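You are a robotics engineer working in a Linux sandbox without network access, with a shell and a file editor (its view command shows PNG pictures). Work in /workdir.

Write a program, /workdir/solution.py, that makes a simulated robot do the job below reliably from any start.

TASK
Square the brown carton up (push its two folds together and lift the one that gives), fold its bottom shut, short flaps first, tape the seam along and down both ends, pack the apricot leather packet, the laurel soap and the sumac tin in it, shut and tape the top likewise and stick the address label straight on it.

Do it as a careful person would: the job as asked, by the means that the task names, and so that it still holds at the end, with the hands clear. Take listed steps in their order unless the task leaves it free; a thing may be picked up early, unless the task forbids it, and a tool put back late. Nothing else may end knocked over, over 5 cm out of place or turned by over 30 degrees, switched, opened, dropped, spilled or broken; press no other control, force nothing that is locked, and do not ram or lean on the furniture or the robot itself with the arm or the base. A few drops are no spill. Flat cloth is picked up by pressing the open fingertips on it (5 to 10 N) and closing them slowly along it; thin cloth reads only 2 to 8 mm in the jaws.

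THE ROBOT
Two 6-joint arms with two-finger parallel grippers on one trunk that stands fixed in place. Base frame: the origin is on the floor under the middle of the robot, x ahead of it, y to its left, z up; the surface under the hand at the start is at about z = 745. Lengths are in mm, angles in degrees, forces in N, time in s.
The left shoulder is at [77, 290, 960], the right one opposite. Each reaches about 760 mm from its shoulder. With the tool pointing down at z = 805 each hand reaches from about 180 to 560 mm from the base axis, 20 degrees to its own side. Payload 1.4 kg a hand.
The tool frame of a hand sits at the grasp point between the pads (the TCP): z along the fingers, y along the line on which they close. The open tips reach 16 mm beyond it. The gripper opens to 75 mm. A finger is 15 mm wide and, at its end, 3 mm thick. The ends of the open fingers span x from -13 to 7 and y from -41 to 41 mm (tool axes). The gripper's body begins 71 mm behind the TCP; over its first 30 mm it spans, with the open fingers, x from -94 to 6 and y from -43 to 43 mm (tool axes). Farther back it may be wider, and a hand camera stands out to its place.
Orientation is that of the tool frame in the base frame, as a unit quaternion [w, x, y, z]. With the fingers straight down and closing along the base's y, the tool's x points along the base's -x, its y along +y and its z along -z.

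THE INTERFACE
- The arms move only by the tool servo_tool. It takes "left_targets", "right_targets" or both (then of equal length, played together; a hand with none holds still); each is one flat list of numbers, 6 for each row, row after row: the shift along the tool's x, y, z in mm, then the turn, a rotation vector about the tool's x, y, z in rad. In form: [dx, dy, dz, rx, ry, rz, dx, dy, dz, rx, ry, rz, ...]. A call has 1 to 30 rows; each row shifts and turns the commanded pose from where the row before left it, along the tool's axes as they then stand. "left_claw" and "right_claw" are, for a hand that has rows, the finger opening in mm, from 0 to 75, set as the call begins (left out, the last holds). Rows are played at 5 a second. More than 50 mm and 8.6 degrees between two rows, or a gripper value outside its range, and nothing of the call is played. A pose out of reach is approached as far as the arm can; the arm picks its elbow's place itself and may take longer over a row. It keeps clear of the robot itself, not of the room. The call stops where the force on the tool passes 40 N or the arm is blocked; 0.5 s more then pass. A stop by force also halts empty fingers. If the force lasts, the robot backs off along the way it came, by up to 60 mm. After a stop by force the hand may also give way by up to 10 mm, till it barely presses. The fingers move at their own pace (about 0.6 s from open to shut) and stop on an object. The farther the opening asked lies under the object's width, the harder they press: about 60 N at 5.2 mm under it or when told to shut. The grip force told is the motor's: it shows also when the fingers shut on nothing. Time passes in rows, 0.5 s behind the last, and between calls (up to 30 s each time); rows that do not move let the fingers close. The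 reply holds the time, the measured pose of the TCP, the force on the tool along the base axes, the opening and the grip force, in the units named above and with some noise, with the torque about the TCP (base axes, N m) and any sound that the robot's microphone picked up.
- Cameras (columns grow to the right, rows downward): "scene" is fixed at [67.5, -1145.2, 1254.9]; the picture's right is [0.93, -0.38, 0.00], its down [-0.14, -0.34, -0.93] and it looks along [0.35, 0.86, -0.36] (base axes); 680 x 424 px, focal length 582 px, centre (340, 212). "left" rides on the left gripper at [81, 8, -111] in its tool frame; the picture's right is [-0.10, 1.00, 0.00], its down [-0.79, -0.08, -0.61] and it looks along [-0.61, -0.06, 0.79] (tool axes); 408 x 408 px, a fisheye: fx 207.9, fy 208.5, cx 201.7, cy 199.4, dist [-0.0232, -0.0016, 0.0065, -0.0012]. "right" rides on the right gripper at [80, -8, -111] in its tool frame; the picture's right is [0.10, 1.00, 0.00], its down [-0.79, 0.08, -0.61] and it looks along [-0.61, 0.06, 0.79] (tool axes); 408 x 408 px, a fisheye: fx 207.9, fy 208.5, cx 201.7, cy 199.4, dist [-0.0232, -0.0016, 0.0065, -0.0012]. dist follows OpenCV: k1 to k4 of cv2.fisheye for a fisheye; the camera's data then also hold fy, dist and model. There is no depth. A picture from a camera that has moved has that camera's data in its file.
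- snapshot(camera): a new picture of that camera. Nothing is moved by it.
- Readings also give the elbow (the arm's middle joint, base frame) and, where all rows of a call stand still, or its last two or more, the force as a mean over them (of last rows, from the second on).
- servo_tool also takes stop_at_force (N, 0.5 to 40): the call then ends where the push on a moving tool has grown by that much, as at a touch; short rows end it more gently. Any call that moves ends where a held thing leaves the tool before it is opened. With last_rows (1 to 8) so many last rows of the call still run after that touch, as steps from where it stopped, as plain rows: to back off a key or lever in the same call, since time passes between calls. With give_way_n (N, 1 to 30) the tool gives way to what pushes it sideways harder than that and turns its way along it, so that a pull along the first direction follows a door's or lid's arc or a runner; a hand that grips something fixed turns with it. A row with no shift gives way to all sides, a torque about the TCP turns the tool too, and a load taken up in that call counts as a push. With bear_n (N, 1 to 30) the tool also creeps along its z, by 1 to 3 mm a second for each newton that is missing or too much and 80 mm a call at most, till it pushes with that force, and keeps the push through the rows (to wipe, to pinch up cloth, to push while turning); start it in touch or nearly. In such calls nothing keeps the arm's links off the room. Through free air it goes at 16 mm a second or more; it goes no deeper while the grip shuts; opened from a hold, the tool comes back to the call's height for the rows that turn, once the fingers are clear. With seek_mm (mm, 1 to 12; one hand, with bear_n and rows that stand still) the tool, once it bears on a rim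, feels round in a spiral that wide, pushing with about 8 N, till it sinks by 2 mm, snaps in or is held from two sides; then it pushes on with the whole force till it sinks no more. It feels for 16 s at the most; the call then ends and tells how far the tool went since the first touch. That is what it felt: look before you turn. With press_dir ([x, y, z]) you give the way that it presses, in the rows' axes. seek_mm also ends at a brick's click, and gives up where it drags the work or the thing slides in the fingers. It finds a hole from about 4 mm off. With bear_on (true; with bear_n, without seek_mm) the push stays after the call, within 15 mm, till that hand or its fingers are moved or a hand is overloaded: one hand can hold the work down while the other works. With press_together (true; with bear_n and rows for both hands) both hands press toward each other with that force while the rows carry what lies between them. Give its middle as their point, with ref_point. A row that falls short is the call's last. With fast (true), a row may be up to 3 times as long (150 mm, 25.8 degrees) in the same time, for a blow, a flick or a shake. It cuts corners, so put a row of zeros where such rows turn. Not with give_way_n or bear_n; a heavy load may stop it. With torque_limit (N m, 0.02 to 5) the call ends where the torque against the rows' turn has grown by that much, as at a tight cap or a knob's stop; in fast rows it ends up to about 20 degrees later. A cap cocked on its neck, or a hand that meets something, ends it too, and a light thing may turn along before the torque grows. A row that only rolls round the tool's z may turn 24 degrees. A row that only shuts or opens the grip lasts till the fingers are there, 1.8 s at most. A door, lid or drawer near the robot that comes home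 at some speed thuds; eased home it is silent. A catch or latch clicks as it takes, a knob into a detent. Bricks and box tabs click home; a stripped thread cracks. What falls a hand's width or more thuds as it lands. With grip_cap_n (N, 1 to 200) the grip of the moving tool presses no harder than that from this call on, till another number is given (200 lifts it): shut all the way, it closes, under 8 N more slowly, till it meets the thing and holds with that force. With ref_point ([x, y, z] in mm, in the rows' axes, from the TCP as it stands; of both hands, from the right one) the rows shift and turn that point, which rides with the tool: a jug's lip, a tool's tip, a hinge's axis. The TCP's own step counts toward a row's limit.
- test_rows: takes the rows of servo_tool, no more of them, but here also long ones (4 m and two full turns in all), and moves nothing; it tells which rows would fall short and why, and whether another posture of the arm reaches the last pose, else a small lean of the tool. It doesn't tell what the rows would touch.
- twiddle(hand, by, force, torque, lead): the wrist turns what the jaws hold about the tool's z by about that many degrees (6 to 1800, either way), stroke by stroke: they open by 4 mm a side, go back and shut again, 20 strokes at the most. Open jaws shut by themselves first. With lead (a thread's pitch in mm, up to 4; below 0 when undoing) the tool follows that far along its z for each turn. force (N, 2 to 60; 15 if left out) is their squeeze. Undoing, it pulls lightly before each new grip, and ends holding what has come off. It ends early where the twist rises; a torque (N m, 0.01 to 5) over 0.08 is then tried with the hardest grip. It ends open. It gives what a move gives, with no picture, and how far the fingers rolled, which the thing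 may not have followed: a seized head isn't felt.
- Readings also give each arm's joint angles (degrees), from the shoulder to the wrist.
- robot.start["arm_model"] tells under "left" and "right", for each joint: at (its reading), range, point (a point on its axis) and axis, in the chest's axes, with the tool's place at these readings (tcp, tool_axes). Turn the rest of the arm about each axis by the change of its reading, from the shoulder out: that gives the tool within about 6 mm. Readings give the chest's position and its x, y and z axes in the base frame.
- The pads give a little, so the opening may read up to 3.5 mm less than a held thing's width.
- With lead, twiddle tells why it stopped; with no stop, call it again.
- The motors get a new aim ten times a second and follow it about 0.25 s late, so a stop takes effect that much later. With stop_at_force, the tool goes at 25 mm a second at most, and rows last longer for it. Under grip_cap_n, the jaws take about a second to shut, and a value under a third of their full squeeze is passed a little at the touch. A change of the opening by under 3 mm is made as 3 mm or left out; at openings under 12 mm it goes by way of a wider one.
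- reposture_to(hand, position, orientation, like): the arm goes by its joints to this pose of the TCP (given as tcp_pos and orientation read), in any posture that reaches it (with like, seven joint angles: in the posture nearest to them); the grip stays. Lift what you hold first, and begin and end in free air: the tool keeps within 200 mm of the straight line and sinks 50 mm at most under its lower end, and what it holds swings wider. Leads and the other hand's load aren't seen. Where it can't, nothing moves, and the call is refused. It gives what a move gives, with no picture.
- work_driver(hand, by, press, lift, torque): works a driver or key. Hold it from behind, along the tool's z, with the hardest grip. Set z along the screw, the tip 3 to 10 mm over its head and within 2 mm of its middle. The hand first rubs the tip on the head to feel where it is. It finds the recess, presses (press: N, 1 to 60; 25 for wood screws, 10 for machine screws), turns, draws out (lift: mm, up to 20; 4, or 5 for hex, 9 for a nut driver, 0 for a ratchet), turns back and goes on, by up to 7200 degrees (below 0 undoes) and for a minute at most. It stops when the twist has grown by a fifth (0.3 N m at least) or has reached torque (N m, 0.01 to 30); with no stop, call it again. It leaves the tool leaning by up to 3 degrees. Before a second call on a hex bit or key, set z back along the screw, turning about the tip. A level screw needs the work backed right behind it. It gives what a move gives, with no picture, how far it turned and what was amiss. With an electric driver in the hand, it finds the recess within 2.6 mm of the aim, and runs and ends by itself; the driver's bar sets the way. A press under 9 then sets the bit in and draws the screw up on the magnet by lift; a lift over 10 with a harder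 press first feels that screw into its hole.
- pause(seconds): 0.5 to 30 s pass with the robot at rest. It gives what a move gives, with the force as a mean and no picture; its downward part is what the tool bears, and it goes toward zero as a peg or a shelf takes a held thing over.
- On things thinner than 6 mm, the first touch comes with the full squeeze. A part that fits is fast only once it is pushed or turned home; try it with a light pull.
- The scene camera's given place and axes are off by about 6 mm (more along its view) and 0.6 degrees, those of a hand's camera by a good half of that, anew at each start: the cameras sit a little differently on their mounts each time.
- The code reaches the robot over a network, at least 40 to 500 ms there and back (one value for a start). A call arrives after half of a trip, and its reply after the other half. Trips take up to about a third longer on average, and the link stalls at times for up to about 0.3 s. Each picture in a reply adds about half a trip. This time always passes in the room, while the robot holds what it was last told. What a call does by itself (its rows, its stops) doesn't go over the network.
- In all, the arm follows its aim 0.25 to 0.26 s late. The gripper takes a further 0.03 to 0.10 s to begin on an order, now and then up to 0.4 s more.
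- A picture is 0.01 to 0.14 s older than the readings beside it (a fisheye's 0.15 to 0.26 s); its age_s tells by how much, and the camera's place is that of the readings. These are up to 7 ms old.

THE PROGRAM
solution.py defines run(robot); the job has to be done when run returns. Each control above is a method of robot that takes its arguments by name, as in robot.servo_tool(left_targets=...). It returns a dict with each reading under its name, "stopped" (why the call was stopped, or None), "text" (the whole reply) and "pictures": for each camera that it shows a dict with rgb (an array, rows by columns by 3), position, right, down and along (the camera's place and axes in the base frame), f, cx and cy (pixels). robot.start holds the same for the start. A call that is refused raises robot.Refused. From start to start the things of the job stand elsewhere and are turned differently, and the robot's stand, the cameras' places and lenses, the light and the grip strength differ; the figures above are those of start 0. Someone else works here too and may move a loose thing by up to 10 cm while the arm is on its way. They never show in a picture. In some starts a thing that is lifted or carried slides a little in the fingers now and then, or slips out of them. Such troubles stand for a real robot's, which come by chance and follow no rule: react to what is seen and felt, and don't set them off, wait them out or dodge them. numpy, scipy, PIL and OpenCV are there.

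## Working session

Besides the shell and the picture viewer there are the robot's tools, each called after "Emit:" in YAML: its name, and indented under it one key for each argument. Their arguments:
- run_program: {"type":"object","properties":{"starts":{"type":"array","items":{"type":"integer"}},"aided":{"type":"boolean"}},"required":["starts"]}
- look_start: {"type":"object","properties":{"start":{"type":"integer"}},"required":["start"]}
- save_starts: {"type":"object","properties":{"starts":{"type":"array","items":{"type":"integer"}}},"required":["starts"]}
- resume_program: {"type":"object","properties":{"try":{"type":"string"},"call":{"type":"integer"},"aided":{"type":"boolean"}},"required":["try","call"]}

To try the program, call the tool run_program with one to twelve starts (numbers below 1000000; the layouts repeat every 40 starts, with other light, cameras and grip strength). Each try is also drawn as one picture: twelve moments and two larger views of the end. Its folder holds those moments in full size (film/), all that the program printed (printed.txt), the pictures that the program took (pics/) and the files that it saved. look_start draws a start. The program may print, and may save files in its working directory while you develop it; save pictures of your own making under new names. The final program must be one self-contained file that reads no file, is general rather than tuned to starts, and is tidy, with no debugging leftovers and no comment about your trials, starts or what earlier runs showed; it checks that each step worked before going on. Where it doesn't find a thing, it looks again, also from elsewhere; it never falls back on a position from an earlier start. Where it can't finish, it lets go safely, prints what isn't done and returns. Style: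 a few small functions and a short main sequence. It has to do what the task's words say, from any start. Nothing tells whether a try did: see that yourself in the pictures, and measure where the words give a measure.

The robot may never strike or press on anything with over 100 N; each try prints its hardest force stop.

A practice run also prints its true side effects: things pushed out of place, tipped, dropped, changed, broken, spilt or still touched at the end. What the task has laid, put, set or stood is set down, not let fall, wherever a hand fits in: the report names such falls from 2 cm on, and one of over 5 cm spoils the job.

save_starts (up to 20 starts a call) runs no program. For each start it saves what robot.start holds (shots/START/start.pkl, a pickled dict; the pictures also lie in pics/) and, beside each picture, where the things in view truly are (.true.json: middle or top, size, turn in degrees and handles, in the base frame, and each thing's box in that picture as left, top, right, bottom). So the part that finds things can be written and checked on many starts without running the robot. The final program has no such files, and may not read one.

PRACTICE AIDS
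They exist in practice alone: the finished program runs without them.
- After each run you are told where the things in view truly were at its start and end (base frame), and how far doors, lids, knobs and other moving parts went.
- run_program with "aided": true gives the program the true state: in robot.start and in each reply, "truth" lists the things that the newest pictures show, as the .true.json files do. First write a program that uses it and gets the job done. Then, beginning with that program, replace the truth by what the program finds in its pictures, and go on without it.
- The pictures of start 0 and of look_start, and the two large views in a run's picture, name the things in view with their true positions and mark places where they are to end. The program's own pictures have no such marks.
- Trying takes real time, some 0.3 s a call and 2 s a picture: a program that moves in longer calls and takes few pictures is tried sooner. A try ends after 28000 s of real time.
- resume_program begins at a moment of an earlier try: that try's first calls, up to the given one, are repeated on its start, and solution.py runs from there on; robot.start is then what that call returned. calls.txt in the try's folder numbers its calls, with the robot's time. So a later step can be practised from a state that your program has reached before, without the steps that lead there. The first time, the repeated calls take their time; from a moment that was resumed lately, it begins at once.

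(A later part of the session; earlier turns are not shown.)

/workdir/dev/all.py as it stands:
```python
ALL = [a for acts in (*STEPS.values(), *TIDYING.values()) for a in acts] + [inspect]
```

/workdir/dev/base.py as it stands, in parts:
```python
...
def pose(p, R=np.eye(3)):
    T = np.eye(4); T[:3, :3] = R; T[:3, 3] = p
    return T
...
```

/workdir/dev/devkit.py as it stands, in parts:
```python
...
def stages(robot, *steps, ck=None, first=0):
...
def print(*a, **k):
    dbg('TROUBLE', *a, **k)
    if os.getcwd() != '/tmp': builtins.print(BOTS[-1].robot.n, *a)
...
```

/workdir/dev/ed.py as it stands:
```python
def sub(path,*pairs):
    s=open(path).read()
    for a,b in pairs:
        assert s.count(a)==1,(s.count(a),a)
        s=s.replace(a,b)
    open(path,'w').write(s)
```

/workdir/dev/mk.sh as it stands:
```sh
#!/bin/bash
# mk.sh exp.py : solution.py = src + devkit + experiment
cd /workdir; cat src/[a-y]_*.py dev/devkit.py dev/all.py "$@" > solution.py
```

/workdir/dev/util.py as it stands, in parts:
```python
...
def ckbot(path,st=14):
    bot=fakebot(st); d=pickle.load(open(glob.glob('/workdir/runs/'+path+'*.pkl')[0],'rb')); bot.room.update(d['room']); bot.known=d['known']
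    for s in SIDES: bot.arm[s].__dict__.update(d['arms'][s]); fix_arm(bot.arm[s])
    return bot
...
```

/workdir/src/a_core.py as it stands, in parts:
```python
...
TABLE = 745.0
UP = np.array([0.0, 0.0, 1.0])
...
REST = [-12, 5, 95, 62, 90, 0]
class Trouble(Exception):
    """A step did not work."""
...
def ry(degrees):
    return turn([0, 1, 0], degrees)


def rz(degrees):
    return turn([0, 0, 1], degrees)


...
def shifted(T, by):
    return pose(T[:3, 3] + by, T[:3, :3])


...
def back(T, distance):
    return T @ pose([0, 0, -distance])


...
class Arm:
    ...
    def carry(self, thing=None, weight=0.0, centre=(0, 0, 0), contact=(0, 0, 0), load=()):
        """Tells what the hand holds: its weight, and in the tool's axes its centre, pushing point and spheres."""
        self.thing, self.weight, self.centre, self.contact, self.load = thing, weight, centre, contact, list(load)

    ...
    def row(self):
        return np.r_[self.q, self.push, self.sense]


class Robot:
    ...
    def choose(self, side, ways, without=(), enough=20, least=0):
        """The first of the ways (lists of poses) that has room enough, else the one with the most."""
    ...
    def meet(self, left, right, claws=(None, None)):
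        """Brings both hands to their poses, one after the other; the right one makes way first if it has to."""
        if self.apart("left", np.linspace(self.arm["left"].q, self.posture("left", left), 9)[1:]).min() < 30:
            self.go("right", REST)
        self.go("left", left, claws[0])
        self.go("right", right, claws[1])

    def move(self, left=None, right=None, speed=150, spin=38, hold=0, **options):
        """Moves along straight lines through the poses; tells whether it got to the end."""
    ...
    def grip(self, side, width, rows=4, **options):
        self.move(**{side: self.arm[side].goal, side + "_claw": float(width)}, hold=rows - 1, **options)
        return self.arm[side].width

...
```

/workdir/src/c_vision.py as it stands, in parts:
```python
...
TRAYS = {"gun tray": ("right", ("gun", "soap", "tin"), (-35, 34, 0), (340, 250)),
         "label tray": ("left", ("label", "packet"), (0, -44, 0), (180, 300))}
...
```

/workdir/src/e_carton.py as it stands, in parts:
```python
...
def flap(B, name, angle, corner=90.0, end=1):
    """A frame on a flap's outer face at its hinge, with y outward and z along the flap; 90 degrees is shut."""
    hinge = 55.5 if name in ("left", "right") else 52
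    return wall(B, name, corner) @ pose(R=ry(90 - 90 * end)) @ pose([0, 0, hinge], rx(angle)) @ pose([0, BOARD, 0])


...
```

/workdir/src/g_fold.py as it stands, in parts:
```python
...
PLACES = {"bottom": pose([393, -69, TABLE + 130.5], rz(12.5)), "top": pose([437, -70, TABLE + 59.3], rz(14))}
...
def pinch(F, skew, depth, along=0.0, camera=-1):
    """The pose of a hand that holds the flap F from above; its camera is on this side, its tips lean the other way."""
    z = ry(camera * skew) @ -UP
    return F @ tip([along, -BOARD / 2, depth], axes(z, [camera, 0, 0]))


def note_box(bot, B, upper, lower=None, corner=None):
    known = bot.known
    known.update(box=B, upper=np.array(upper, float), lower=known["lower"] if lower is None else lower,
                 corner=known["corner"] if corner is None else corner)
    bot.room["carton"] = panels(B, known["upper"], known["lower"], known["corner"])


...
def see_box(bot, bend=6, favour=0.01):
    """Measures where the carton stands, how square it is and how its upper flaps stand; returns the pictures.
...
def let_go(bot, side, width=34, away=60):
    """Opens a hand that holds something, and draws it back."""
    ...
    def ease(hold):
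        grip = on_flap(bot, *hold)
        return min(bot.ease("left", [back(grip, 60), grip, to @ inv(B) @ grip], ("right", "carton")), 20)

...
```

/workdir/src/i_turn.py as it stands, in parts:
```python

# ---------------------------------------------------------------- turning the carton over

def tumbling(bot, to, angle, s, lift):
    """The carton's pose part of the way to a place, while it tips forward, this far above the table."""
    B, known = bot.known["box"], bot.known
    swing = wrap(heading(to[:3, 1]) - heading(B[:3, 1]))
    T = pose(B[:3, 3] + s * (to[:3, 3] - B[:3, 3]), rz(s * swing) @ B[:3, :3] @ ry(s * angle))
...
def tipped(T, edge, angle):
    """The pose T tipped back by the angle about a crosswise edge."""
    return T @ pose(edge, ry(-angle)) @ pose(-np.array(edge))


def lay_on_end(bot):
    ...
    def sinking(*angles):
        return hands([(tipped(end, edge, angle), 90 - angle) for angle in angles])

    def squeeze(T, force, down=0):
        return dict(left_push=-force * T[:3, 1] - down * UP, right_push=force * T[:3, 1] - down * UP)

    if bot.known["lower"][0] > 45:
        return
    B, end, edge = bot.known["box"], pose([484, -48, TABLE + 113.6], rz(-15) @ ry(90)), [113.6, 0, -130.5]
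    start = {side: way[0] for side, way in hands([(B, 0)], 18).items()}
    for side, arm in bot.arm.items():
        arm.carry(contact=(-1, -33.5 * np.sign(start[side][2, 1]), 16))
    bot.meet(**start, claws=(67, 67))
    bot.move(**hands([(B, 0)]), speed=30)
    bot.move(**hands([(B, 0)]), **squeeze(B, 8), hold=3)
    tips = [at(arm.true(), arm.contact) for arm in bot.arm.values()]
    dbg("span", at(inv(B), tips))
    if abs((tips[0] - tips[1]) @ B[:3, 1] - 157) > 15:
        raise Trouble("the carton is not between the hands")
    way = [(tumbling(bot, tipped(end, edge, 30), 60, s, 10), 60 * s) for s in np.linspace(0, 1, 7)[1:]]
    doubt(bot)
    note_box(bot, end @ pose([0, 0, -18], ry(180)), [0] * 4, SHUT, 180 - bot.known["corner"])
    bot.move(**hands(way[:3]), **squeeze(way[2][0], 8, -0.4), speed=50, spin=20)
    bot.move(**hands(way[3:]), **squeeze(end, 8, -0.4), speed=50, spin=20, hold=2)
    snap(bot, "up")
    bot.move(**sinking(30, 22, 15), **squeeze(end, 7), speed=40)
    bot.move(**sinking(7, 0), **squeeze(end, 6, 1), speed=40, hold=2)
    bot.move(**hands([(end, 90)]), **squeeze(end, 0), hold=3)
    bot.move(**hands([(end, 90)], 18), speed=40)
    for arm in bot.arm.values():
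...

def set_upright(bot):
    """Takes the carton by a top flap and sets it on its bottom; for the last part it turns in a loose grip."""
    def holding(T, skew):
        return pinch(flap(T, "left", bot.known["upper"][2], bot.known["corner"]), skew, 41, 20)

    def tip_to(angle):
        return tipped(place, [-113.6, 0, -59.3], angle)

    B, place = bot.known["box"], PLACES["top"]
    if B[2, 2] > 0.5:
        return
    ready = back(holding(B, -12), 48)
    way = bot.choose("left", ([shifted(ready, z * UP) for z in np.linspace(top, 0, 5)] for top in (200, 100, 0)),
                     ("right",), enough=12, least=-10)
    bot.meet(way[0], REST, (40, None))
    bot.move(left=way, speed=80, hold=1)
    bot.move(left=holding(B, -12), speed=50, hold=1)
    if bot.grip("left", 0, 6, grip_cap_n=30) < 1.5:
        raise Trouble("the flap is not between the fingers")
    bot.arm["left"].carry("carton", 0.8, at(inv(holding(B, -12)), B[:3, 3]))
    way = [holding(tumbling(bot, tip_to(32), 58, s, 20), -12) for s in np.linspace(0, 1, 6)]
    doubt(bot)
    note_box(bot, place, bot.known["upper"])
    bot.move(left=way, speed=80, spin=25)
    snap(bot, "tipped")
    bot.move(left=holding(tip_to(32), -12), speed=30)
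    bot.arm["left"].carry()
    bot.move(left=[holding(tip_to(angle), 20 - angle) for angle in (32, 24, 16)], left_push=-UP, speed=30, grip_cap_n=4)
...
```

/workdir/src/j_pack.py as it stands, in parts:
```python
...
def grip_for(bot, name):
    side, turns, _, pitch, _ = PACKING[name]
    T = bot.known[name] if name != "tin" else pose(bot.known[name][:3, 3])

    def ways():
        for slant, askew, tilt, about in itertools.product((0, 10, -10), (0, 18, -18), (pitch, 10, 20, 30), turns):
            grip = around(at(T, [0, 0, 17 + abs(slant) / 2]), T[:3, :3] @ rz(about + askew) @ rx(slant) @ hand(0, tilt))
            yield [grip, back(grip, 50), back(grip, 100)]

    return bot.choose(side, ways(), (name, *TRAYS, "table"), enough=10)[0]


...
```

```bash
cd /workdir/dev; cat > s51.py <<'E'
from util import *
bot=ckbot('097_start1135/ck_10_',15); K=bot.known; B0=K['box'].copy(); place=PLACES['top']; bot.arm['left'].width=40
h=lambda T,skew,al: pinch(flap(T,'left',K['upper'][2],K['corner']),skew,41,al)
tt=lambda a: tipped(place,[-113.6,0,-59.3],a)
opts=[(-12,20),(-22,35),(-32,20),(-32,45),(-42,20),(-42,45)]
print(opts)
for x,y,a in ((481,-48,-14),(472,-44,-10),(457,-32,2),(457,-48,-14),(481,-48,2),(481,-48,-28),(440,-30,0),(500,-70,-14),(457,-70,-5)):
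    B=pose([x,y,B0[2,3]],rz(a-1.7)@B0[:3,:3]); note_box(bot,B,K['upper']); row=[]
    for s,al in opts:
        r=back(h(B,s,al),48)
        e1=bot.ease('left',[shifted(r,100*UP),r],('right',))
        w=[h(B,s,al)]+[h(tumbling(bot,tt(32),58,t,20),s,al) for t in np.linspace(0,1,6)]+[h(tt(g),np.interp(g,[0,32],[20,s]),al) for g in (32,16,0)]
        row.append('%4d/%4d'%(e1,bot.ease('left',w,('right','carton'))))
    print((x,y,a),*row,sep='  ')
E
python3 s51.py
```

```text
[(-12, 20), (-22, 35), (-32, 20), (-32, 45), (-42, 20), (-42, 45)]
(481, -48, -14)    20/  20    18/ -59    15/ -93    15/ -62     7/ -87     8/-145
(472, -44, -10)    18/  20    13/ -59    15/ -93    15/ -61     7/ -84     8/-205
(457, -32, 2)   -18/  13   -23/ -59    -6/ -93    15/ -59     7/ -76     8/-149
(457, -48, -14)    13/  20     8/ -59    13/ -93    15/ -59     7/ -82     8/-200
(481, -48, 2)     5/  20     0/ -59     7/ -93    15/ -66     7/ -85     8/ -44
(481, -48, -28)    20/  20    18/ -59    15/ -93    15/ -60     7/ -90     8/-196
(440, -30, 0)   -32/   3   -24/ -59    -6/ -93    15/ -56     7/ -73     8/-136
(500, -70, -14)    20/  20    18/ -59    15/ -93    15/ -71     7/ -99     8/ -49
(457, -70, -5)    -7/  20   -11/ -59    -2/ -93    15/ -65     7/ -85     8/-206
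```

```bash
cd /workdir/dev; python3 - <<'E'
from ed import sub
sub('../src/j_pack.py',('(name, *TRAYS, "table"), enough=10)[0]','(name, *TRAYS, "table"), enough=10, least=-8)[0]'))
sub('../src/i_turn.py',('''turning the carton over

''','''turning the carton over

ON_END = pose([484, -48, TABLE + 113.6], rz(-15) @ ry(-90))  # where the carton lies half way, its top toward the robot


'''),('''    B, end, edge = bot.known["box"], pose([484, -48, TABLE + 113.6], rz(-15) @ ry(90)), [113.6, 0, -130.5]''',
'''    B, end, edge = bot.known["box"], ON_END @ pose(R=ry(180)), [113.6, 0, -130.5]'''),
('''end @ pose([0, 0, -18], ry(180)), [0] * 4''','''ON_END @ pose([0, 0, 18]), [0] * 4'''),
('''def set_upright(bot):
    """Takes the carton by a top flap and sets it on its bottom; for the last part it turns in a loose grip."""
    def holding(T, skew):
        return pinch(flap(T, "left", bot.known["upper"][2], bot.known["corner"]), skew, 41, 20)

    def tip_to(angle):
        return tipped(place, [-113.6, 0, -59.3], angle)

    B, place = bot.known["box"], PLACES["top"]
    if B[2, 2] > 0.5:
        return
    ready = back(holding(B, -12), 48)
    way = bot.choose("left", ([shifted(ready, z * UP) for z in np.linspace(top, 0, 5)] for top in (200, 100, 0)),
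                     ("right",), enough=12, least=-10)
    bot.meet(way[0], REST, (40, None))
    bot.move(left=way, speed=80, hold=1)
    bot.move(left=holding(B, -12), speed=50, hold=1)
    if bot.grip("left", 0, 6, grip_cap_n=30) < 1.5:
        raise Trouble("the flap is not between the fingers")
''','''def on_top_flap(bot, B, skew, along=20):
    return pinch(flap(B, "left", bot.known["upper"][2], bot.known["corner"]), skew, 41, along)


def take_top_flap(bot, grip):
    """Sinks the left hand between the trunk and the lying carton, and pinches a flap."""
    ways = ([shifted(back(grip, 48), z * UP) for z in np.linspace(top, 0, 5)] for top in (200, 100, 0))
    way = bot.choose("left", ways, ("right",), enough=12, least=-10)
    bot.meet(way[0], REST, (40, None))
    bot.move(left=way, speed=80, hold=1)
    bot.move(left=grip, speed=50, hold=1)
    if bot.grip("left", 0, 6, grip_cap_n=30) < 1.5:
        raise Trouble("the flap is not between the fingers")
    bot.arm["left"].carry("flap")


def centre_on_end(bot):
    """Slides the lying carton to its place if it leaves the hand no room to come at it level."""
    B = bot.known["box"]
    if bot.ease("left", [back(on_top_flap(bot, B, -12), 48)], ("right", "carton")) < -3:
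        take_top_flap(bot, on_top_flap(bot, B, -32, 45))
        bot.move(left=on_top_flap(bot, ON_END, -32, 45), speed=30, spin=10, hold=3)
        note_box(bot, ON_END, bot.known["upper"])
        let_go(bot, "left", 40, 48)
        see_box(bot)


def set_upright(bot):
    """Takes the carton by a top flap and sets it on its bottom; for the last part it turns in a loose grip."""
    def tip_to(angle):
        return tipped(place, [-113.6, 0, -59.3], angle)

    if bot.known["box"][2, 2] > 0.5:
        return
    centre_on_end(bot)
    B, place, holding = bot.known["box"], PLACES["top"], functools.partial(on_top_flap, bot)
    take_top_flap(bot, holding(B, -12))
'''))
E
cd /workdir; cat > dev/e51.py <<'E'
def run(robot): stages(robot, *ALL[11:12], ck='097_start1135/ck_10_lay_on_end', first=11)
E
dev/mk.sh dev/e51.py; cd runs;  awk '/checkpoint 8_/,/checkpoint 9_/' 097_start1120/dev.txt | grep -v 'heard: rip' | cut -c1-200 | awk '/ far l/,/^box/' | head -24; echo; awk '/checkpoint 8_/,/checkpoint 9_/' 097_start1150/dev.txt | grep -v '^[0-9]* \[ *-\|^seam' | cut -c1-170 | head -75
```

```text
348 far l [322. -84. 933.] e[-1.  2. -5.] a1 P[  2.    0.7 -21.7] w74 r [509. -49. 922.] e[-4. -9. -8.] a2 P[-5.  -0.1 -0.2] w22
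      soap[ 351 -408  766]y-72t0 Bb90 Bt1 C[ 406 -138  876]y13t90 Fb90 c tin[ 460 -359  768]y-92t11 e gun[ 509  -37 1060]y12t90
349 [133.4  52.   65. ] [125.9   3.1  45.1] [-1.  -0.   0.9]
350 [135.4  76.   64. ] [132.6   4.4  70.2] [-0.3 -0.4  1.2]
351 [109.9  80.   65. ] [109.7   3.3  78.2] [-0.5 -0.7  1.2]
352 [109.9  80.   65. ] [110.3  -0.1  78.1] [-0.8 -0.7  1.2]
353 [109.9  71.   65. ] [118.4  -1.2  74.3] [-1.  -0.3 -1.6]
354 [109.9  74.3  65. ] [123.2 -24.2  45.9] [-4.1 -0.3 -1.2]
TROUBLE tape: the roller has lost the top
['tape', 'tape_seam', 'lay_tape']
355 trouble l [322. -83. 934.] e[-1.  2. -5.] a1 P[  0.1   0.5 -21.3] w74 r [512. -71. 925.] e[ 18. -21. -28.] a5 P[-3.9 -1.1 -1.2] w22
     Bb91 e gun[ 500  -52 1062]y4t86
  call 357 heard: snap
slid [2.3 0.6] [2.3 0.6]
box [0.352, 0.341, 0.351, 0.34]
413 far l [314. -72. 933.] e[-9. 11. -6.] a3 P[  3.2  -0.  -22.3] w74 r [510. -59. 926.] e[-0. -6. -4.] a1 P[-5.1 -0.2 -0.2] w22
     Bb90 Bt-3 C[ 407 -147  876]y13t90 e gun[ 508  -47 1073]y9t89
414 [129.8  52.   65. ] [126.7   1.2  49.9] [-0.6  0.4  0.3]
415 [131.8  76.   64. ] [129.6   3.8  72.3] [0.3 0.  0.4]
416 [106.3  80.   65. ] [102.8   1.   77.9] [ 0.1 -0.1  0.4]
417 [106.3  80.   65. ] [107.5   0.5  82.7] [0.1 0.1 0.1]
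418 [106.3  71.   65. ] [103.7   1.9  68.1] [-0.2 -0.5 -1.1]
419 [106.3  68.1  65. ] [101.6   0.1  69.4] [-0.3  0.5 -7.8]
420 [78.3 68.1 66. ] [74.5  1.1 69.3] [-1.2  0.  -9.3]

checkpoint 8_fold_long at call 274
274  l [ 321.   19. 1111.] e[-1.  1.  4.] a0 P[ 0.7 -0.6 -1.2] w70 r [ 299. -122. 1104.] e[-1.  0. -2.] a0 P[-0.3 -0.6  1. ] w70
     Bt-1
gun [ 467.8 -463.8  747.7] 4.0 1.29 0.6
slid [-1.2  0.9] [-1.2  0.9]
slid [-1.2  1. ] [-1.2  1. ]
302 [138   4  73] [134.7   0.7   3.3] [ 0.2 -0.1  0.1]
303 [138   4  73] [137.8   1.1   3.8] [ 0.2 -0.1 -0. ]
steep 78
304 [126   4  75] [125.6   1.7   1.9] [-2.4 -0.7  0.8]
305 [126   4  75] [124.4   0.2   6.2] [-2.2 -0.6  0.6]
  call 306 heard: rip
306 [121.4   4.   78. ] [120.1   0.6   4.7] [-5.7 -0.4 -0.1]
307 [121.4   4.   78. ] [120.4  -0.3   0.2] [-6.  -0.7  0.6]
  call 308 heard: rip
308 [121.4  26.   73. ] [120.2  -4.1  22.4] [-5.3  0.3 -0.3]
309 [121.4  26.   73. ] [120.6  -5.   25.7] [-5.4  0.5  0.1]
  call 310 heard: rip
310 [121.4  46.   68. ] [120.6  -3.1  40.4] [-5.   1.1 -0.5]
311 [121.4  46.   68. ] [120.8  -1.8  45.2] [-5.   1.2 -0.7]
312 far l [326. -77. 933.] e[ 0.  2. -5.] a1 P[  1.7   0.7 -21.3] w74 r [504. -40. 925.] e[ 1. -8. -5.] a1 P[-5.1  0.1 -0.7] w22
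     Bb91 Bt2 C[ 404 -132  876]y14t90 Fb90 Ft-0 e gun[ 502  -28 1074]y16t91
313 [124.4  52.   65. ] [122.4   2.   48.7] [-0.9  0.6  0.2]
314 [126.4  76.   64. ] [123.6   2.6  72.9] [ 0.4  0.5 -0.2]
315 [100.9  80.   65. ] [96.9  1.9 76.6] [0.  0.1 0.4]
316 [100.9  80.   65. ] [101.5   2.3  80.5] [ 0.2  0.2 -0.4]
317 [100.9  71.   65. ] [93.7 -1.9 66.2] [ 0.2  0.2 -1.7]
  call 318 heard: rip
318 [100.9  66.2  65. ] [93.8  1.6 68. ] [-0.4  0.5 -7.6]
  call 319 heard: rip
319 [72.9 66.2 66. ] [72.1  1.1 68.3] [-1.6 -0.  -9. ]
slid [-0.6  0.8] [-0.6  0.8]
  call 323 heard: rip, rip
323 [40.  66.2 52. ] [39.5 -0.2 67.8] [-0.2  0.3 -7.7]
  call 324 heard: rip, rip
  call 325 heard: rip, rip
  call 330 heard: rip
  call 335 heard: rip
  call 341 heard: snap
342 cut l [417. -50. 930.] e[ -3.   6. -10.] a2 P[ -2.6   0.3 -20. ] w74 r [257. -88. 893.] e[-4.  6.  2.] a1 P[ 4.1  0.2 -0.2] w22
     Bt-0 C[ 405 -134  876]y14t90 Ft2 aflet[ 800 -115  878]y-81t0 e gun[ 209  -99 1033]y20t93
slid [-0.1  1.2] [-0.1  1.2]
box [0.468, 0.391]
end 1 [21, 26, 33, 46, 66, 73, 71, 72, 73, 75, 76, 76, 75, 74, 73, 74, 76, 77, 77, 78, 80, 75, 75, 77, 78, 80, 82, 78]
end -1 [69, 82, 88, 87, 84, 84, 83, 75, 56, 32, 13, 4, 0, 0, -1, 0, 0, 0, 1, 1, 0, -1, 0, 0, -1, 0, -1, -1]
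TROUBLE tape: the tape does not run down both ends
['tape']
371 trouble l [ 380.  370. 1001.] e[0. 2. 0.] a0 P[ 0.7 -0.2 -1.9] w75 r [ 378. -366. 1002.] e[-2.  2.  1.] a0 P[ 0.3 -0.2 -0.2] w50
     C[ 405 -135  876]y14t90 e gun[ 451 -467  779]y7t0
box [0.441]
gun [ 465.5 -460.   747.9] 4.0 1.3 0.58
slid [-1.1  0.5] [-1.1  0.5]
slid [-1.2  0. ] [-1.2  0. ]
413 [138   4  73] [135.3  -2.5   2.8] [-0.2 -0.1  0.5]
414 [138   4  73] [138.2  -0.7   3.8] [-0.2 -0.1  0.4]
steep 78
415 [126   4  75] [133.9   0.3   4. ] [-2.6  0.1 -0.3]
416 [126   4  75] [134.4   0.2   4.3] [-2.7  0.  -0.2]
417 [131.4   4.   78. ] [128.4   2.3   3.6] [-5.   0.3 -0.4]
418 [131.4   4.   78. ] [128.2   0.5   4.2] [-5.1  0.2 -0.3]
419 [131.4  26.   73. ] [129.1  -4.9  18.8] [-5.3  0.5  0.1]
420 [131.4  26.   73. ] [128.8  -5.8  24.3] [-5.   1.3 -0.4]
421 [131.4  46.   68. ] [128.   -1.6  37.8] [-5.1  1.1  0.1]
422 [131.4  46.   68. ] [128.5   1.5  46.7] [-5.2  0.8  0.3]
423 [131.4   4.   78. ] [128.    7.8   6.7] [-6.8  1.1 -2.1]
424 [131.4   4.   78. ] [126.9   1.3  -2.2] [-7.2  0.6 -1.2]
425 [131.4  26.   73. ] [126.9  -3.4  16. ] [-7.   0.7  0. ]
426 [131.4  26.   73. ] [126.4  -4.   25.6] [-7.  1.  0.]
427 [131.4  46.   68. ] [126.2  -2.2  38.4] [-7.   1.   0.2]
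428 [131.4  46.   68. ] [126.7   0.1  43.8] [-7.3  0.8  0.6]
TROUBLE tape: no tape is laid on the far end
['tape', 'tape_far_end', 'lay_tape']
429 trouble l [316. -67. 932.] e[-9. 11. -7.] a3 P[  4.2  -0.  -22.9] w74 r [506. -26. 917.] e[-3. -8. -8.] a3 P[-7.3 -0.7  0.6] w22
     Bt-3 C[ 407 -144  876]y14t90 Ft9 e gun[ 502  -14 1063]y14t90
  call 434 STOP ["right hand out of reach, approached as far as the arm can: row 3 (row 3: the arm can't take that pose from this posture; short by 13.0 mm and 1.0 degree
```

Emit:
resume_program:
  try: "097_start1135"
  call: 386
  aided: true

```text
start 1135: the program ran to its end; ended at 1111 s after 41 calls; force stops 0; side effects: none; picture: runs/098_start1135/film.png
truly, at the start (base frame, mm): brown carton middle [443.0, -47.0, 747.0], turned -96.0 degrees; apricot leather packet middle [491.0, 377.0, 760.0], turned 176.0 degrees; brown carton inside top [393.0, -41.0, 823.0], turned -96.0 degrees; laurel soap middle [388.0, -364.0, 766.0], turned -92.0 degrees; sumac tin middle [487.0, -372.0, 763.0], turned -96.0 degrees; address label middle [481.0, 239.0, 825.0], turned 176.0 degrees; brown carton back bottom flap middle [333.0, -185.0, 756.0], turned to 0.0 degrees (shut 90.0, open 0.0); brown carton right bottom flap middle [333.0, -221.0, 749.0], turned to -0.0 degrees (shut 90.0, open 0.0); brown carton back wall middle [426.0, -196.0, 756.0], turned to 178.0 degrees (shut 90.0, open 0.0); brown carton front bottom flap middle [350.0, -36.0, 747.0], turned to 0.0 degrees (shut 90.0, open 0.0); brown carton right wall middle [422.0, -231.0, 749.0], turned to 2.0 degrees (shut 90.0, open 0.0); brown carton left bottom flap middle [357.0, -2.0, 753.0], turned to 0.0 degrees (shut 90.0, open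 0.0); brown carton left wall middle [447.0, -12.0, 753.0], turned to 2.0 degrees (shut 90.0, open 0.0); brown carton back top flap middle [519.0, -206.0, 756.0], turned to 0.0 degrees (shut 90.0, open 0.0); balcony door left sash middle [589.0, 541.0, 1107.0], slid to 0.0 (shut 0.0, open 600.0); brown carton right top flap middle [512.0, -241.0, 749.0], turned to -0.0 degrees (shut 90.0, open 0.0)
truly, at the end (base frame, mm): brown carton middle [449.0, -130.0, 802.0], turned -165.0 degrees; apricot leather packet middle [491.0, 377.0, 760.0], turned 176.0 degrees; brown carton inside top [428.0, -56.0, 753.0], turned -165.0 degrees; laurel soap middle [388.0, -364.0, 766.0], turned -92.0 degrees; sumac tin middle [487.0, -372.0, 763.0], turned -96.0 degrees; address label middle [481.0, 239.0, 825.0], turned 176.0 degrees; brown carton right top flap middle [318.0, -86.0, 892.0], turned to 1.2 degrees (shut 90.0, open 0.0); brown carton back top flap middle [402.0, 18.0, 896.0], turned to -1.5 degrees (shut 90.0, open 0.0); brown carton front top flap middle [448.0, -129.0, 896.0], turned to 1.3 degrees (shut 90.0, open 0.0); brown carton right wall middle [317.0, -86.0, 802.0], turned to 87.4 degrees (shut 90.0, open 0.0); brown carton left top flap middle [533.0, -27.0, 892.0], turned to -0.3 degrees (shut 90.0, open 0.0); brown carton back wall middle [402.0, 17.0, 802.0], turned to 92.6 degrees (shut 90.0, open 0.0); brown carton right bottom flap middle [354.0, -75.0, 755.0], turned to 96.1 degrees (shut 90.0, open 0.0); brown carton back bottom flap middle [412.0, -20.0, 747.0], turned to 90.4 degrees (shut 90.0, open 0.0); brown carton left wall middle [533.0, -27.0, 802.0], turned to 87.4 degrees (shut 90.0, open 0.0); brown carton front bottom flap middle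 [439.0, -93.0, 747.0], turned to 90.3 degrees (shut 90.0, open 0.0)
truly, parts that move: brown carton back bottom flap turns from 90 (shut) to 0 (open) degrees: 0 at the start, -62.3 to 90.6 on the way, 90.4 at the end; brown carton right bottom flap turns from 90 (shut) to 0 (open) degrees: -0 at the start, -0.1 to 162.7 on the way, 96.1 at the end; brown carton back wall turns from 90 (shut) to 0 (open) degrees: 178 at the start, 45 to 178 on the way, 92.6 at the end; brown carton front bottom flap turns from 90 (shut) to 0 (open) degrees: 0 at the start, 0 to 90.4 on the way, 90.3 at the end; brown carton right wall turns from 90 (shut) to 0 (open) degrees: 2 at the start, 2 to 135 on the way, 87.4 at the end; brown carton left bottom flap turns from 90 (shut) to 0 (open) degrees: 0 at the start, 0 to 152.6 on the way, 91.3 at the end; brown carton left wall turns from 90 (shut) to 0 (open) degrees: 2 at the start, 2 to 135 on the way, 87.4 at the end; brown carton back top flap turns from 90 (shut) to 0 (open) degrees: 0 at the start, -1.9 to 2.4 on the way, -1.5 at the end
```

```bash
cd /workdir; wc -l src/*.py
```

```text
   606 src/a_core.py
   191 src/c_vision.py
    98 src/d_survey.py
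   115 src/d_trays.py
    55 src/e_carton.py
   244 src/f_square.py
   294 src/g_fold.py
   359 src/h_tape.py
   119 src/i_turn.py
   124 src/j_pack.py
   145 src/k_label.py
    80 src/m_main.py
  2430 total
```

```bash
cd /workdir; grep -n "def tape_seam" -A110 src/h_tape.py
```

```text
286:def tape_seam(bot, edge):
287-    for x in np.arange(edge - 12, edge - 40, -9):
288-        roll(bot, x, 80, 65, tries=2)
289-        top = roll(bot, x, 71, 65, up=-2)[2]
290-        if top > 62:
291-            break
292-    lay_tape(bot, "the top", [(x, top, 65, -1, -7), (x - 28, top, 66, -1.5, -9)])
293-    lift_off(bot)
294-    check_gun(bot)
295-    lay_tape(bot, "the top", [(x, top, angle, -0.5, -7.5) for x, angle in ((40, 52), (-30, 48), (-101, 47))])
296-    return top - 11.5
297-
298-
299-def tape_near_end(bot, top):
300-    hold_down(bot, 35, -70, 45, ((63, 0), (60, HOLD)))
301-    roll(bot, -108, top + 12, 46, up=-2)
302-    below = top - 13 - 2 * bot.tries
303-    for x in (-130, -140, -150):
304-        roll(bot, x, top + 10, 45)
305-        if roll(bot, x, below, 44)[2] < top:
306-            break
307-    end = roll(bot, -127, below, 44, 1.5, tries=2)[0]
308-    way = [(end + 2, z, angle, 5.5, 0) for z, angle in ((below, 44), (top - 30, 43), (top - 46, 43))]
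309-    lay_tape(bot, "the near end", way)
310-    return end
311-
312-
313-def cut_tape(bot, end, top):
314-    """Tips the blade onto the tape; if that does not part it, it parts as the gun is drawn away."""
315-    bot.heard = ""
316-    for out, angle in ((-2, 49), (0, 55), (4, 62), (8, 68)):
317-        if "snap" not in bot.heard:
318-            roll(bot, end - out, top - 44, angle, 4)
319-    snap(bot, "cut")
320-    roll(bot, end - 18, top - 40, 55)
321-    roll(bot, end - 18, top + 50, 50)
322-    roll(bot, end - 8, top + 95, 44)
323-    lift_off(bot)
324-
325-
326-def tape_down_end(bot, end):
327-    """Looks at the far (1) or the near (-1) wall, and tells over how many mm of it the tape shows."""
328-    (B, *shape), R = box_state(bot), hand(-100, 55, -35) if end > 0 else hand(-70, 45)
329-    ways = ([B @ pose([end * out, 160, 150] - R @ [81, 0, -111], R)] for out in (204, 180, 160))
330-    bot.meet(bot.choose("left", ways, ("right",), enough=30)[0], REST)
331-    views = [bot.look("left")]
332-    edge = locate(views, B, faces(np.eye(4), *shape), (4, 4, 1, 2))[0] @ pose([end * 113.6, 0, 59], ry(90))
333-    orange = plan_view(views, edge, range(1, 56, 2), (-8, 0, 8, -50, -42, 42, 50))[..., :2].sum(-1)
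334-    dbg("end", end, (100 * (orange[:, :3].mean(1) - orange[:, 3:].mean(1))).round().astype(int).tolist())
335-    return 2 * np.count_nonzero(orange[:, :3].mean(1) - orange[:, 3:].mean(1) > 0.08)
336-
337-
338-def tape(bot):
339-    """Rolls one strip up the far wall, along the seam and down the near wall, cuts it, and looks at it."""
340-    if not bot.known.get("rolled"):
341-        centre_box(bot)
342-        take_gun(bot)
343-        doubt(bot)
344-        bot.known["aside"] = 0
345-        top = tape_seam(bot, tape_far_end(bot))
346-        cut_tape(bot, tape_near_end(bot, top), top)
347-        bot.known["rolled"] = True
348-    put_gun(bot)
349-    views = see_box(bot, favour=0.035)
350-    ends = [tape_down_end(bot, end) for end in (1, -1)]
351-    bot.go("left", REST)
352-    bot.known["rolled"] = False
353-    seam = [plan_view([view], bot.known["box"] @ pose([0, 0, 59]), range(-100, 101, 5), (-6, 0, 6)) for view in views]
354-    covered = colours(np.array(seam))["orange"].max((0, 2))
355-    dbg("seam", covered.round(1), bot.known["upper"])
356-    if covered.mean() < 0.9 or bot.known["upper"][2:].min() < 80:
357-        raise Trouble("the tape does not hold the seam")
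358-    if min(ends) < 30:
359-        raise Trouble("the tape does not run down both ends")
```

```bash
cd /workdir; sed -n 150,286p src/h_tape.py; cat src/m_main.py
```

```text
    rack_gun(bot)
    G = bot.known["gun"]
    grip_gun(bot, G @ GUN_GRIP)
    view = bot.look("right")
    eye, held = inv(G) @ view.T, inv(view.hand) @ G
    rays = view.bearings(handle_rim(view)[::6, 0]) @ eye[:3, :3].T
    bot.known["gripped"] = held, rays * (-182 - eye[0, 3]) / rays[:, :1] + eye[:3, 3]
    hold_gun(bot, held)
    del bot.room["gun"]
    bot.move(right=shifted(G @ GUN_GRIP, 90 * UP), speed=60)
    bot.go("right", shifted(rolling(bot, 60, 50, 50), -170 * bot.known["box"][:3, 1]), hold=2)


def take_gun(bot):
    """Takes the gun by its handle and stands it up; takes it anew if it turns in the fingers."""
    for n in range(5):
        try:
            lift_gun(bot)
            if (check_gun(bot)[0] < [2 + n, 3.5 + n]).all():
                return
            put_gun(bot)
        except Dropped as trouble:
            print(trouble)
            note(bot, "gun", pose(at(bot.arm["right"].true(), bot.known["held"][:3, 3]), bot.known["gun"][:3, :3]))
    raise Trouble("the tape gun keeps slipping in the fingers")


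def put_gun(bot):
    """Lays the gun back on its tray."""
    if bot.arm["right"].thing == "gun":
        bot.go("right", shifted(bot.known["rack"] @ inv(bot.known["held"]), 70 * UP), hold=2)
        with contextlib.suppress(Trouble):
            check_gun(bot)
        lay_gun(bot, bot.known["rack"])


def return_gun(bot):
    """Sees to it that the gun lies as it was found."""
    if "held" not in bot.known:
        return
    home = bot.known["gun home"]
    bot.grip("right", 50)
    G = see(bot, "right", "gun")
    for _ in range(4):
        far, askew = gap(G, home)
        if far < 20 and askew < 12:
            return
        G = shift_gun(bot, gun_places(bot, CROSSWISE) if askew > 130 else [home])
    raise Trouble("the tape gun does not get back to its place")


def hold_down(bot, x, bearing, tilt, steps):
    """Presses on the top with the left hand's open fingertips, one on each long flap."""
    def on(z):
        return tip(at(B, [x, 0, z]), B[:3, :3] @ hand(bearing, tilt), x=4)

    B = bot.known["box"]
    bot.go("left", on(steps[0][0] + 25), 75)
    bot.arm["left"].carry(contact=(4, 0, 16))
    for z, force in steps:
        bot.move(left=on(z), left_push=-force * UP, speed=30, hold=1)
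    note_box(bot, B, SHUT)


def lift_off(bot):
    left, B = bot.arm["left"], bot.known["box"]
    bot.move(left=left.goal, left_push=0 * UP, hold=1)
    bot.move(left=[shifted(left.goal, B[:3, :3] @ by) for by in ([-10, 10, 14], [-20, 140, 35])], speed=80)
    left.carry()


def roll(bot, x, z, angle, along=0, up=0, tries=1):
    """Leads the roller to a place over the seam with this push, and tells where it got to."""
    B, left, right, off = bot.known["box"], bot.arm["left"], bot.arm["right"], np.zeros(3)
    brace = dict(left=left.goal, left_push=B[:3, :3] @ [-0.4 * along, 0, -HOLD]) if left.push.any() else {}
    for _ in range(tries):
        aim = shifted(rolling(bot, x, z, angle), B[:3, :3] @ [-off[0], bot.known["aside"], -off[2]])
        if not bot.move(right=aim, right_push=B[:3, :3] @ [along, 0, up], speed=30, spin=15, hold=2, **brace):
            raise Trouble("the tape gun is stuck")
        got = at(inv(B) @ right.true(), right.contact)
        bot.known["aside"] = np.clip(bot.known["aside"] - 0.7 * got[1], -25, 25)
        off = (got - [x, 0, z]) * [along == 0, 0, up == 0] * 0.8
        dbg(bot.robot.n, np.array([x, z, angle]), got, right.felt() @ B[:3, :3])
    return got


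def lay_tape(bot, where, way):
    """Presses the roller along the way, and again harder unless the tape is heard to come off its roll."""
    bot.heard = ""
    for harder in (1, 1.4):
        for x, z, angle, along, up in way:
            got = roll(bot, x, z, angle, harder * along, harder * up, 2 if up == 0 else 1)
            if np.abs(got - [x, 0, z]).max() > 22:
                raise Trouble(f"the roller has lost {where}")
        if "rip" in bot.heard:
            return
    raise Trouble(f"no tape is laid on {where}")


def see_seam(bot):
    """Measures the carton from the hand that holds the gun, so that the arm's errors drop out."""
    def model(x):
        return panels(moved(B, x), SHUT, bot.known["lower"], bot.known["corner"])

    B = bot.known["box"]
    x, quality = fit([check_gun(bot)[1]], model, (7, 7, 1.5, 5))
    if quality < 0.3:
        raise Trouble("the seam is not to be seen")
    note_box(bot, moved(B, x), SHUT)


def steepest(bot):
    """The steepest angle of the gun on the far wall at which the elbow is not stretched nor the wrist at its limit."""
    arm = bot.arm["right"]
    for angle in (78, 77, 76):
        q, miss = arm.ik(rolling(bot, 124, 4, angle), arm.q)
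        if miss < 1 and q[2] > 38 and q[3] < arm.limits()[1][3] - 8:
            return angle
    return 75


def tape_far_end(bot):
    hold_down(bot, 3 * bot.tries - 65, -41, 38, ((100, 0), (86, 5), (74, 9), (63, 13), (60, HOLD)))
    bot.go("right", rolling(bot, 160, 10, 66), hold=3)
    see_seam(bot)
    roll(bot, 138, 4, 73, tries=2)
    dbg("steep", steepest(bot))
    end = roll(bot, 126, 4, 75, -2, tries=2)[0]
    way = [(end - 3, z, angle, -5.5, 0) for z, angle in ((4, steepest(bot)), (26, 73), (46, 68))]
    lay_tape(bot, "the far end", way)
    snap(bot, "far")
    roll(bot, end, 52, 65, -1)
    roll(bot, end + 2, 76, 64)
    return end - 11.5


def tape_seam(bot, edge):


# ---------------------------------------------------------------- the job

STEPS = {
    "looking over the table": (survey, make_room, rack_gun),
    "squaring the carton up": (hook_flap, lift_wall, push_folds, stand_up),
    "folding its bottom shut": (fold_short, fold_long),
    "taping its bottom": (tape,),
    "turning it over": (lay_on_end, set_upright),
    "packing it": (pack,),
    "folding its top shut": (fold_short, fold_long),
    "taping its top": (tape,),
    "sticking the label on": (stick_label,),
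}
TIDYING = {
    "clearing the trays' places": (put_gun, push_carton_aside),
    "putting the tape gun back": (return_gun,),
    "putting the trays back": (return_trays,),
}


def free_hand(bot, side):
    """Stops pushing, puts down what the hand holds (but for the gun and the label) and draws the hand back."""
    arm = bot.arm[side]
    bot.move(**{side: arm.true(), side + "_push": 0 * UP}, stop_at_force=40)
    if arm.thing == "gun":
        roller = at(arm.goal, arm.contact)
        out = shifted(arm.goal, 15 * unit(roller - bot.known.get("box", arm.goal)[:3, 3]))
        bot.move(right=[out, shifted(out, np.clip(TABLE + 270 - roller[2], 0, 150) * UP)], stop_at_force=40)
        return
    if arm.thing != "label":
        if arm.weight:
            bot.move(**{side: shifted(arm.goal, (TABLE + 20 - arm.goal[2, 3]) * UP)}, speed=25, stop_at_force=8)
        if arm.thing or 1.5 < arm.width < 30:
            bot.grip(side, min(arm.width + 20, 75), grip_cap_n=200)
        arm.carry()
    ways = ([shifted(back(arm.goal, out), up * UP)] for out, up in ((70, 0), (50, 50), (0, 70), (30, 0)))
    bot.move(**{side: bot.choose(side, ways, least=-30)}, speed=50, stop_at_force=25)


def park(bot, side):
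    if side == "right":
        put_gun(bot)
    bot.go(side, REST)


def retreat(bot):
    """Gets both hands clear of the carton, in whichever state it may be; one hand may have to wait for the other."""
    for state in bot.known["maybe"]:
        bot.room["carton"] += panels(*state)
    for action, side in itertools.product((free_hand, park, park), SIDES[::-1]):
        with contextlib.suppress(Trouble, bot.robot.Refused):
            action(bot, side)


def persist(bot, action):
    """Does one action, which checks its own result; after a failure, looks at the carton anew and tries again."""
    for bot.tries in range(4):
        try:
            if bot.tries and "corner" in bot.known:
                see_box(bot, bend=10) if "box" in bot.known else see_tube(bot)
            action(bot)
            return True
        except (Trouble, bot.robot.Refused) as trouble:
            print(f"{action.__name__}: {trouble}")
            dbg([f.name for f in traceback.extract_tb(trouble.__traceback__)][1:])
            snap(bot, "trouble")
            retreat(bot)
    return False


def run(robot):
    bot, missing = Robot(robot), []
    for name, actions in STEPS.items():
        if missing or not all(persist(bot, action) for action in actions):
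            missing.append(name)
    missing += [name for name, actions in TIDYING.items() if not all(persist(bot, action) for action in actions)]
    retreat(bot)
    print("Not done: " + "; ".join(missing) if missing else "Done.")
```

```bash
cd /workdir; grep -n "roll\|lost\|Trouble\|trouble" runs/097_start1120/dev.txt | cut -c1-170 | head -90
```

```text
86:TROUBLE tape: the roller has lost the top
88:355 trouble l [322. -83. 934.] e[-1.  2. -5.] a1 P[  0.1   0.5 -21.3] w74 r [512. -71. 925.] e[ 18. -21. -28.] a5 P[-3.9 -1.1 -1.2] w22
```

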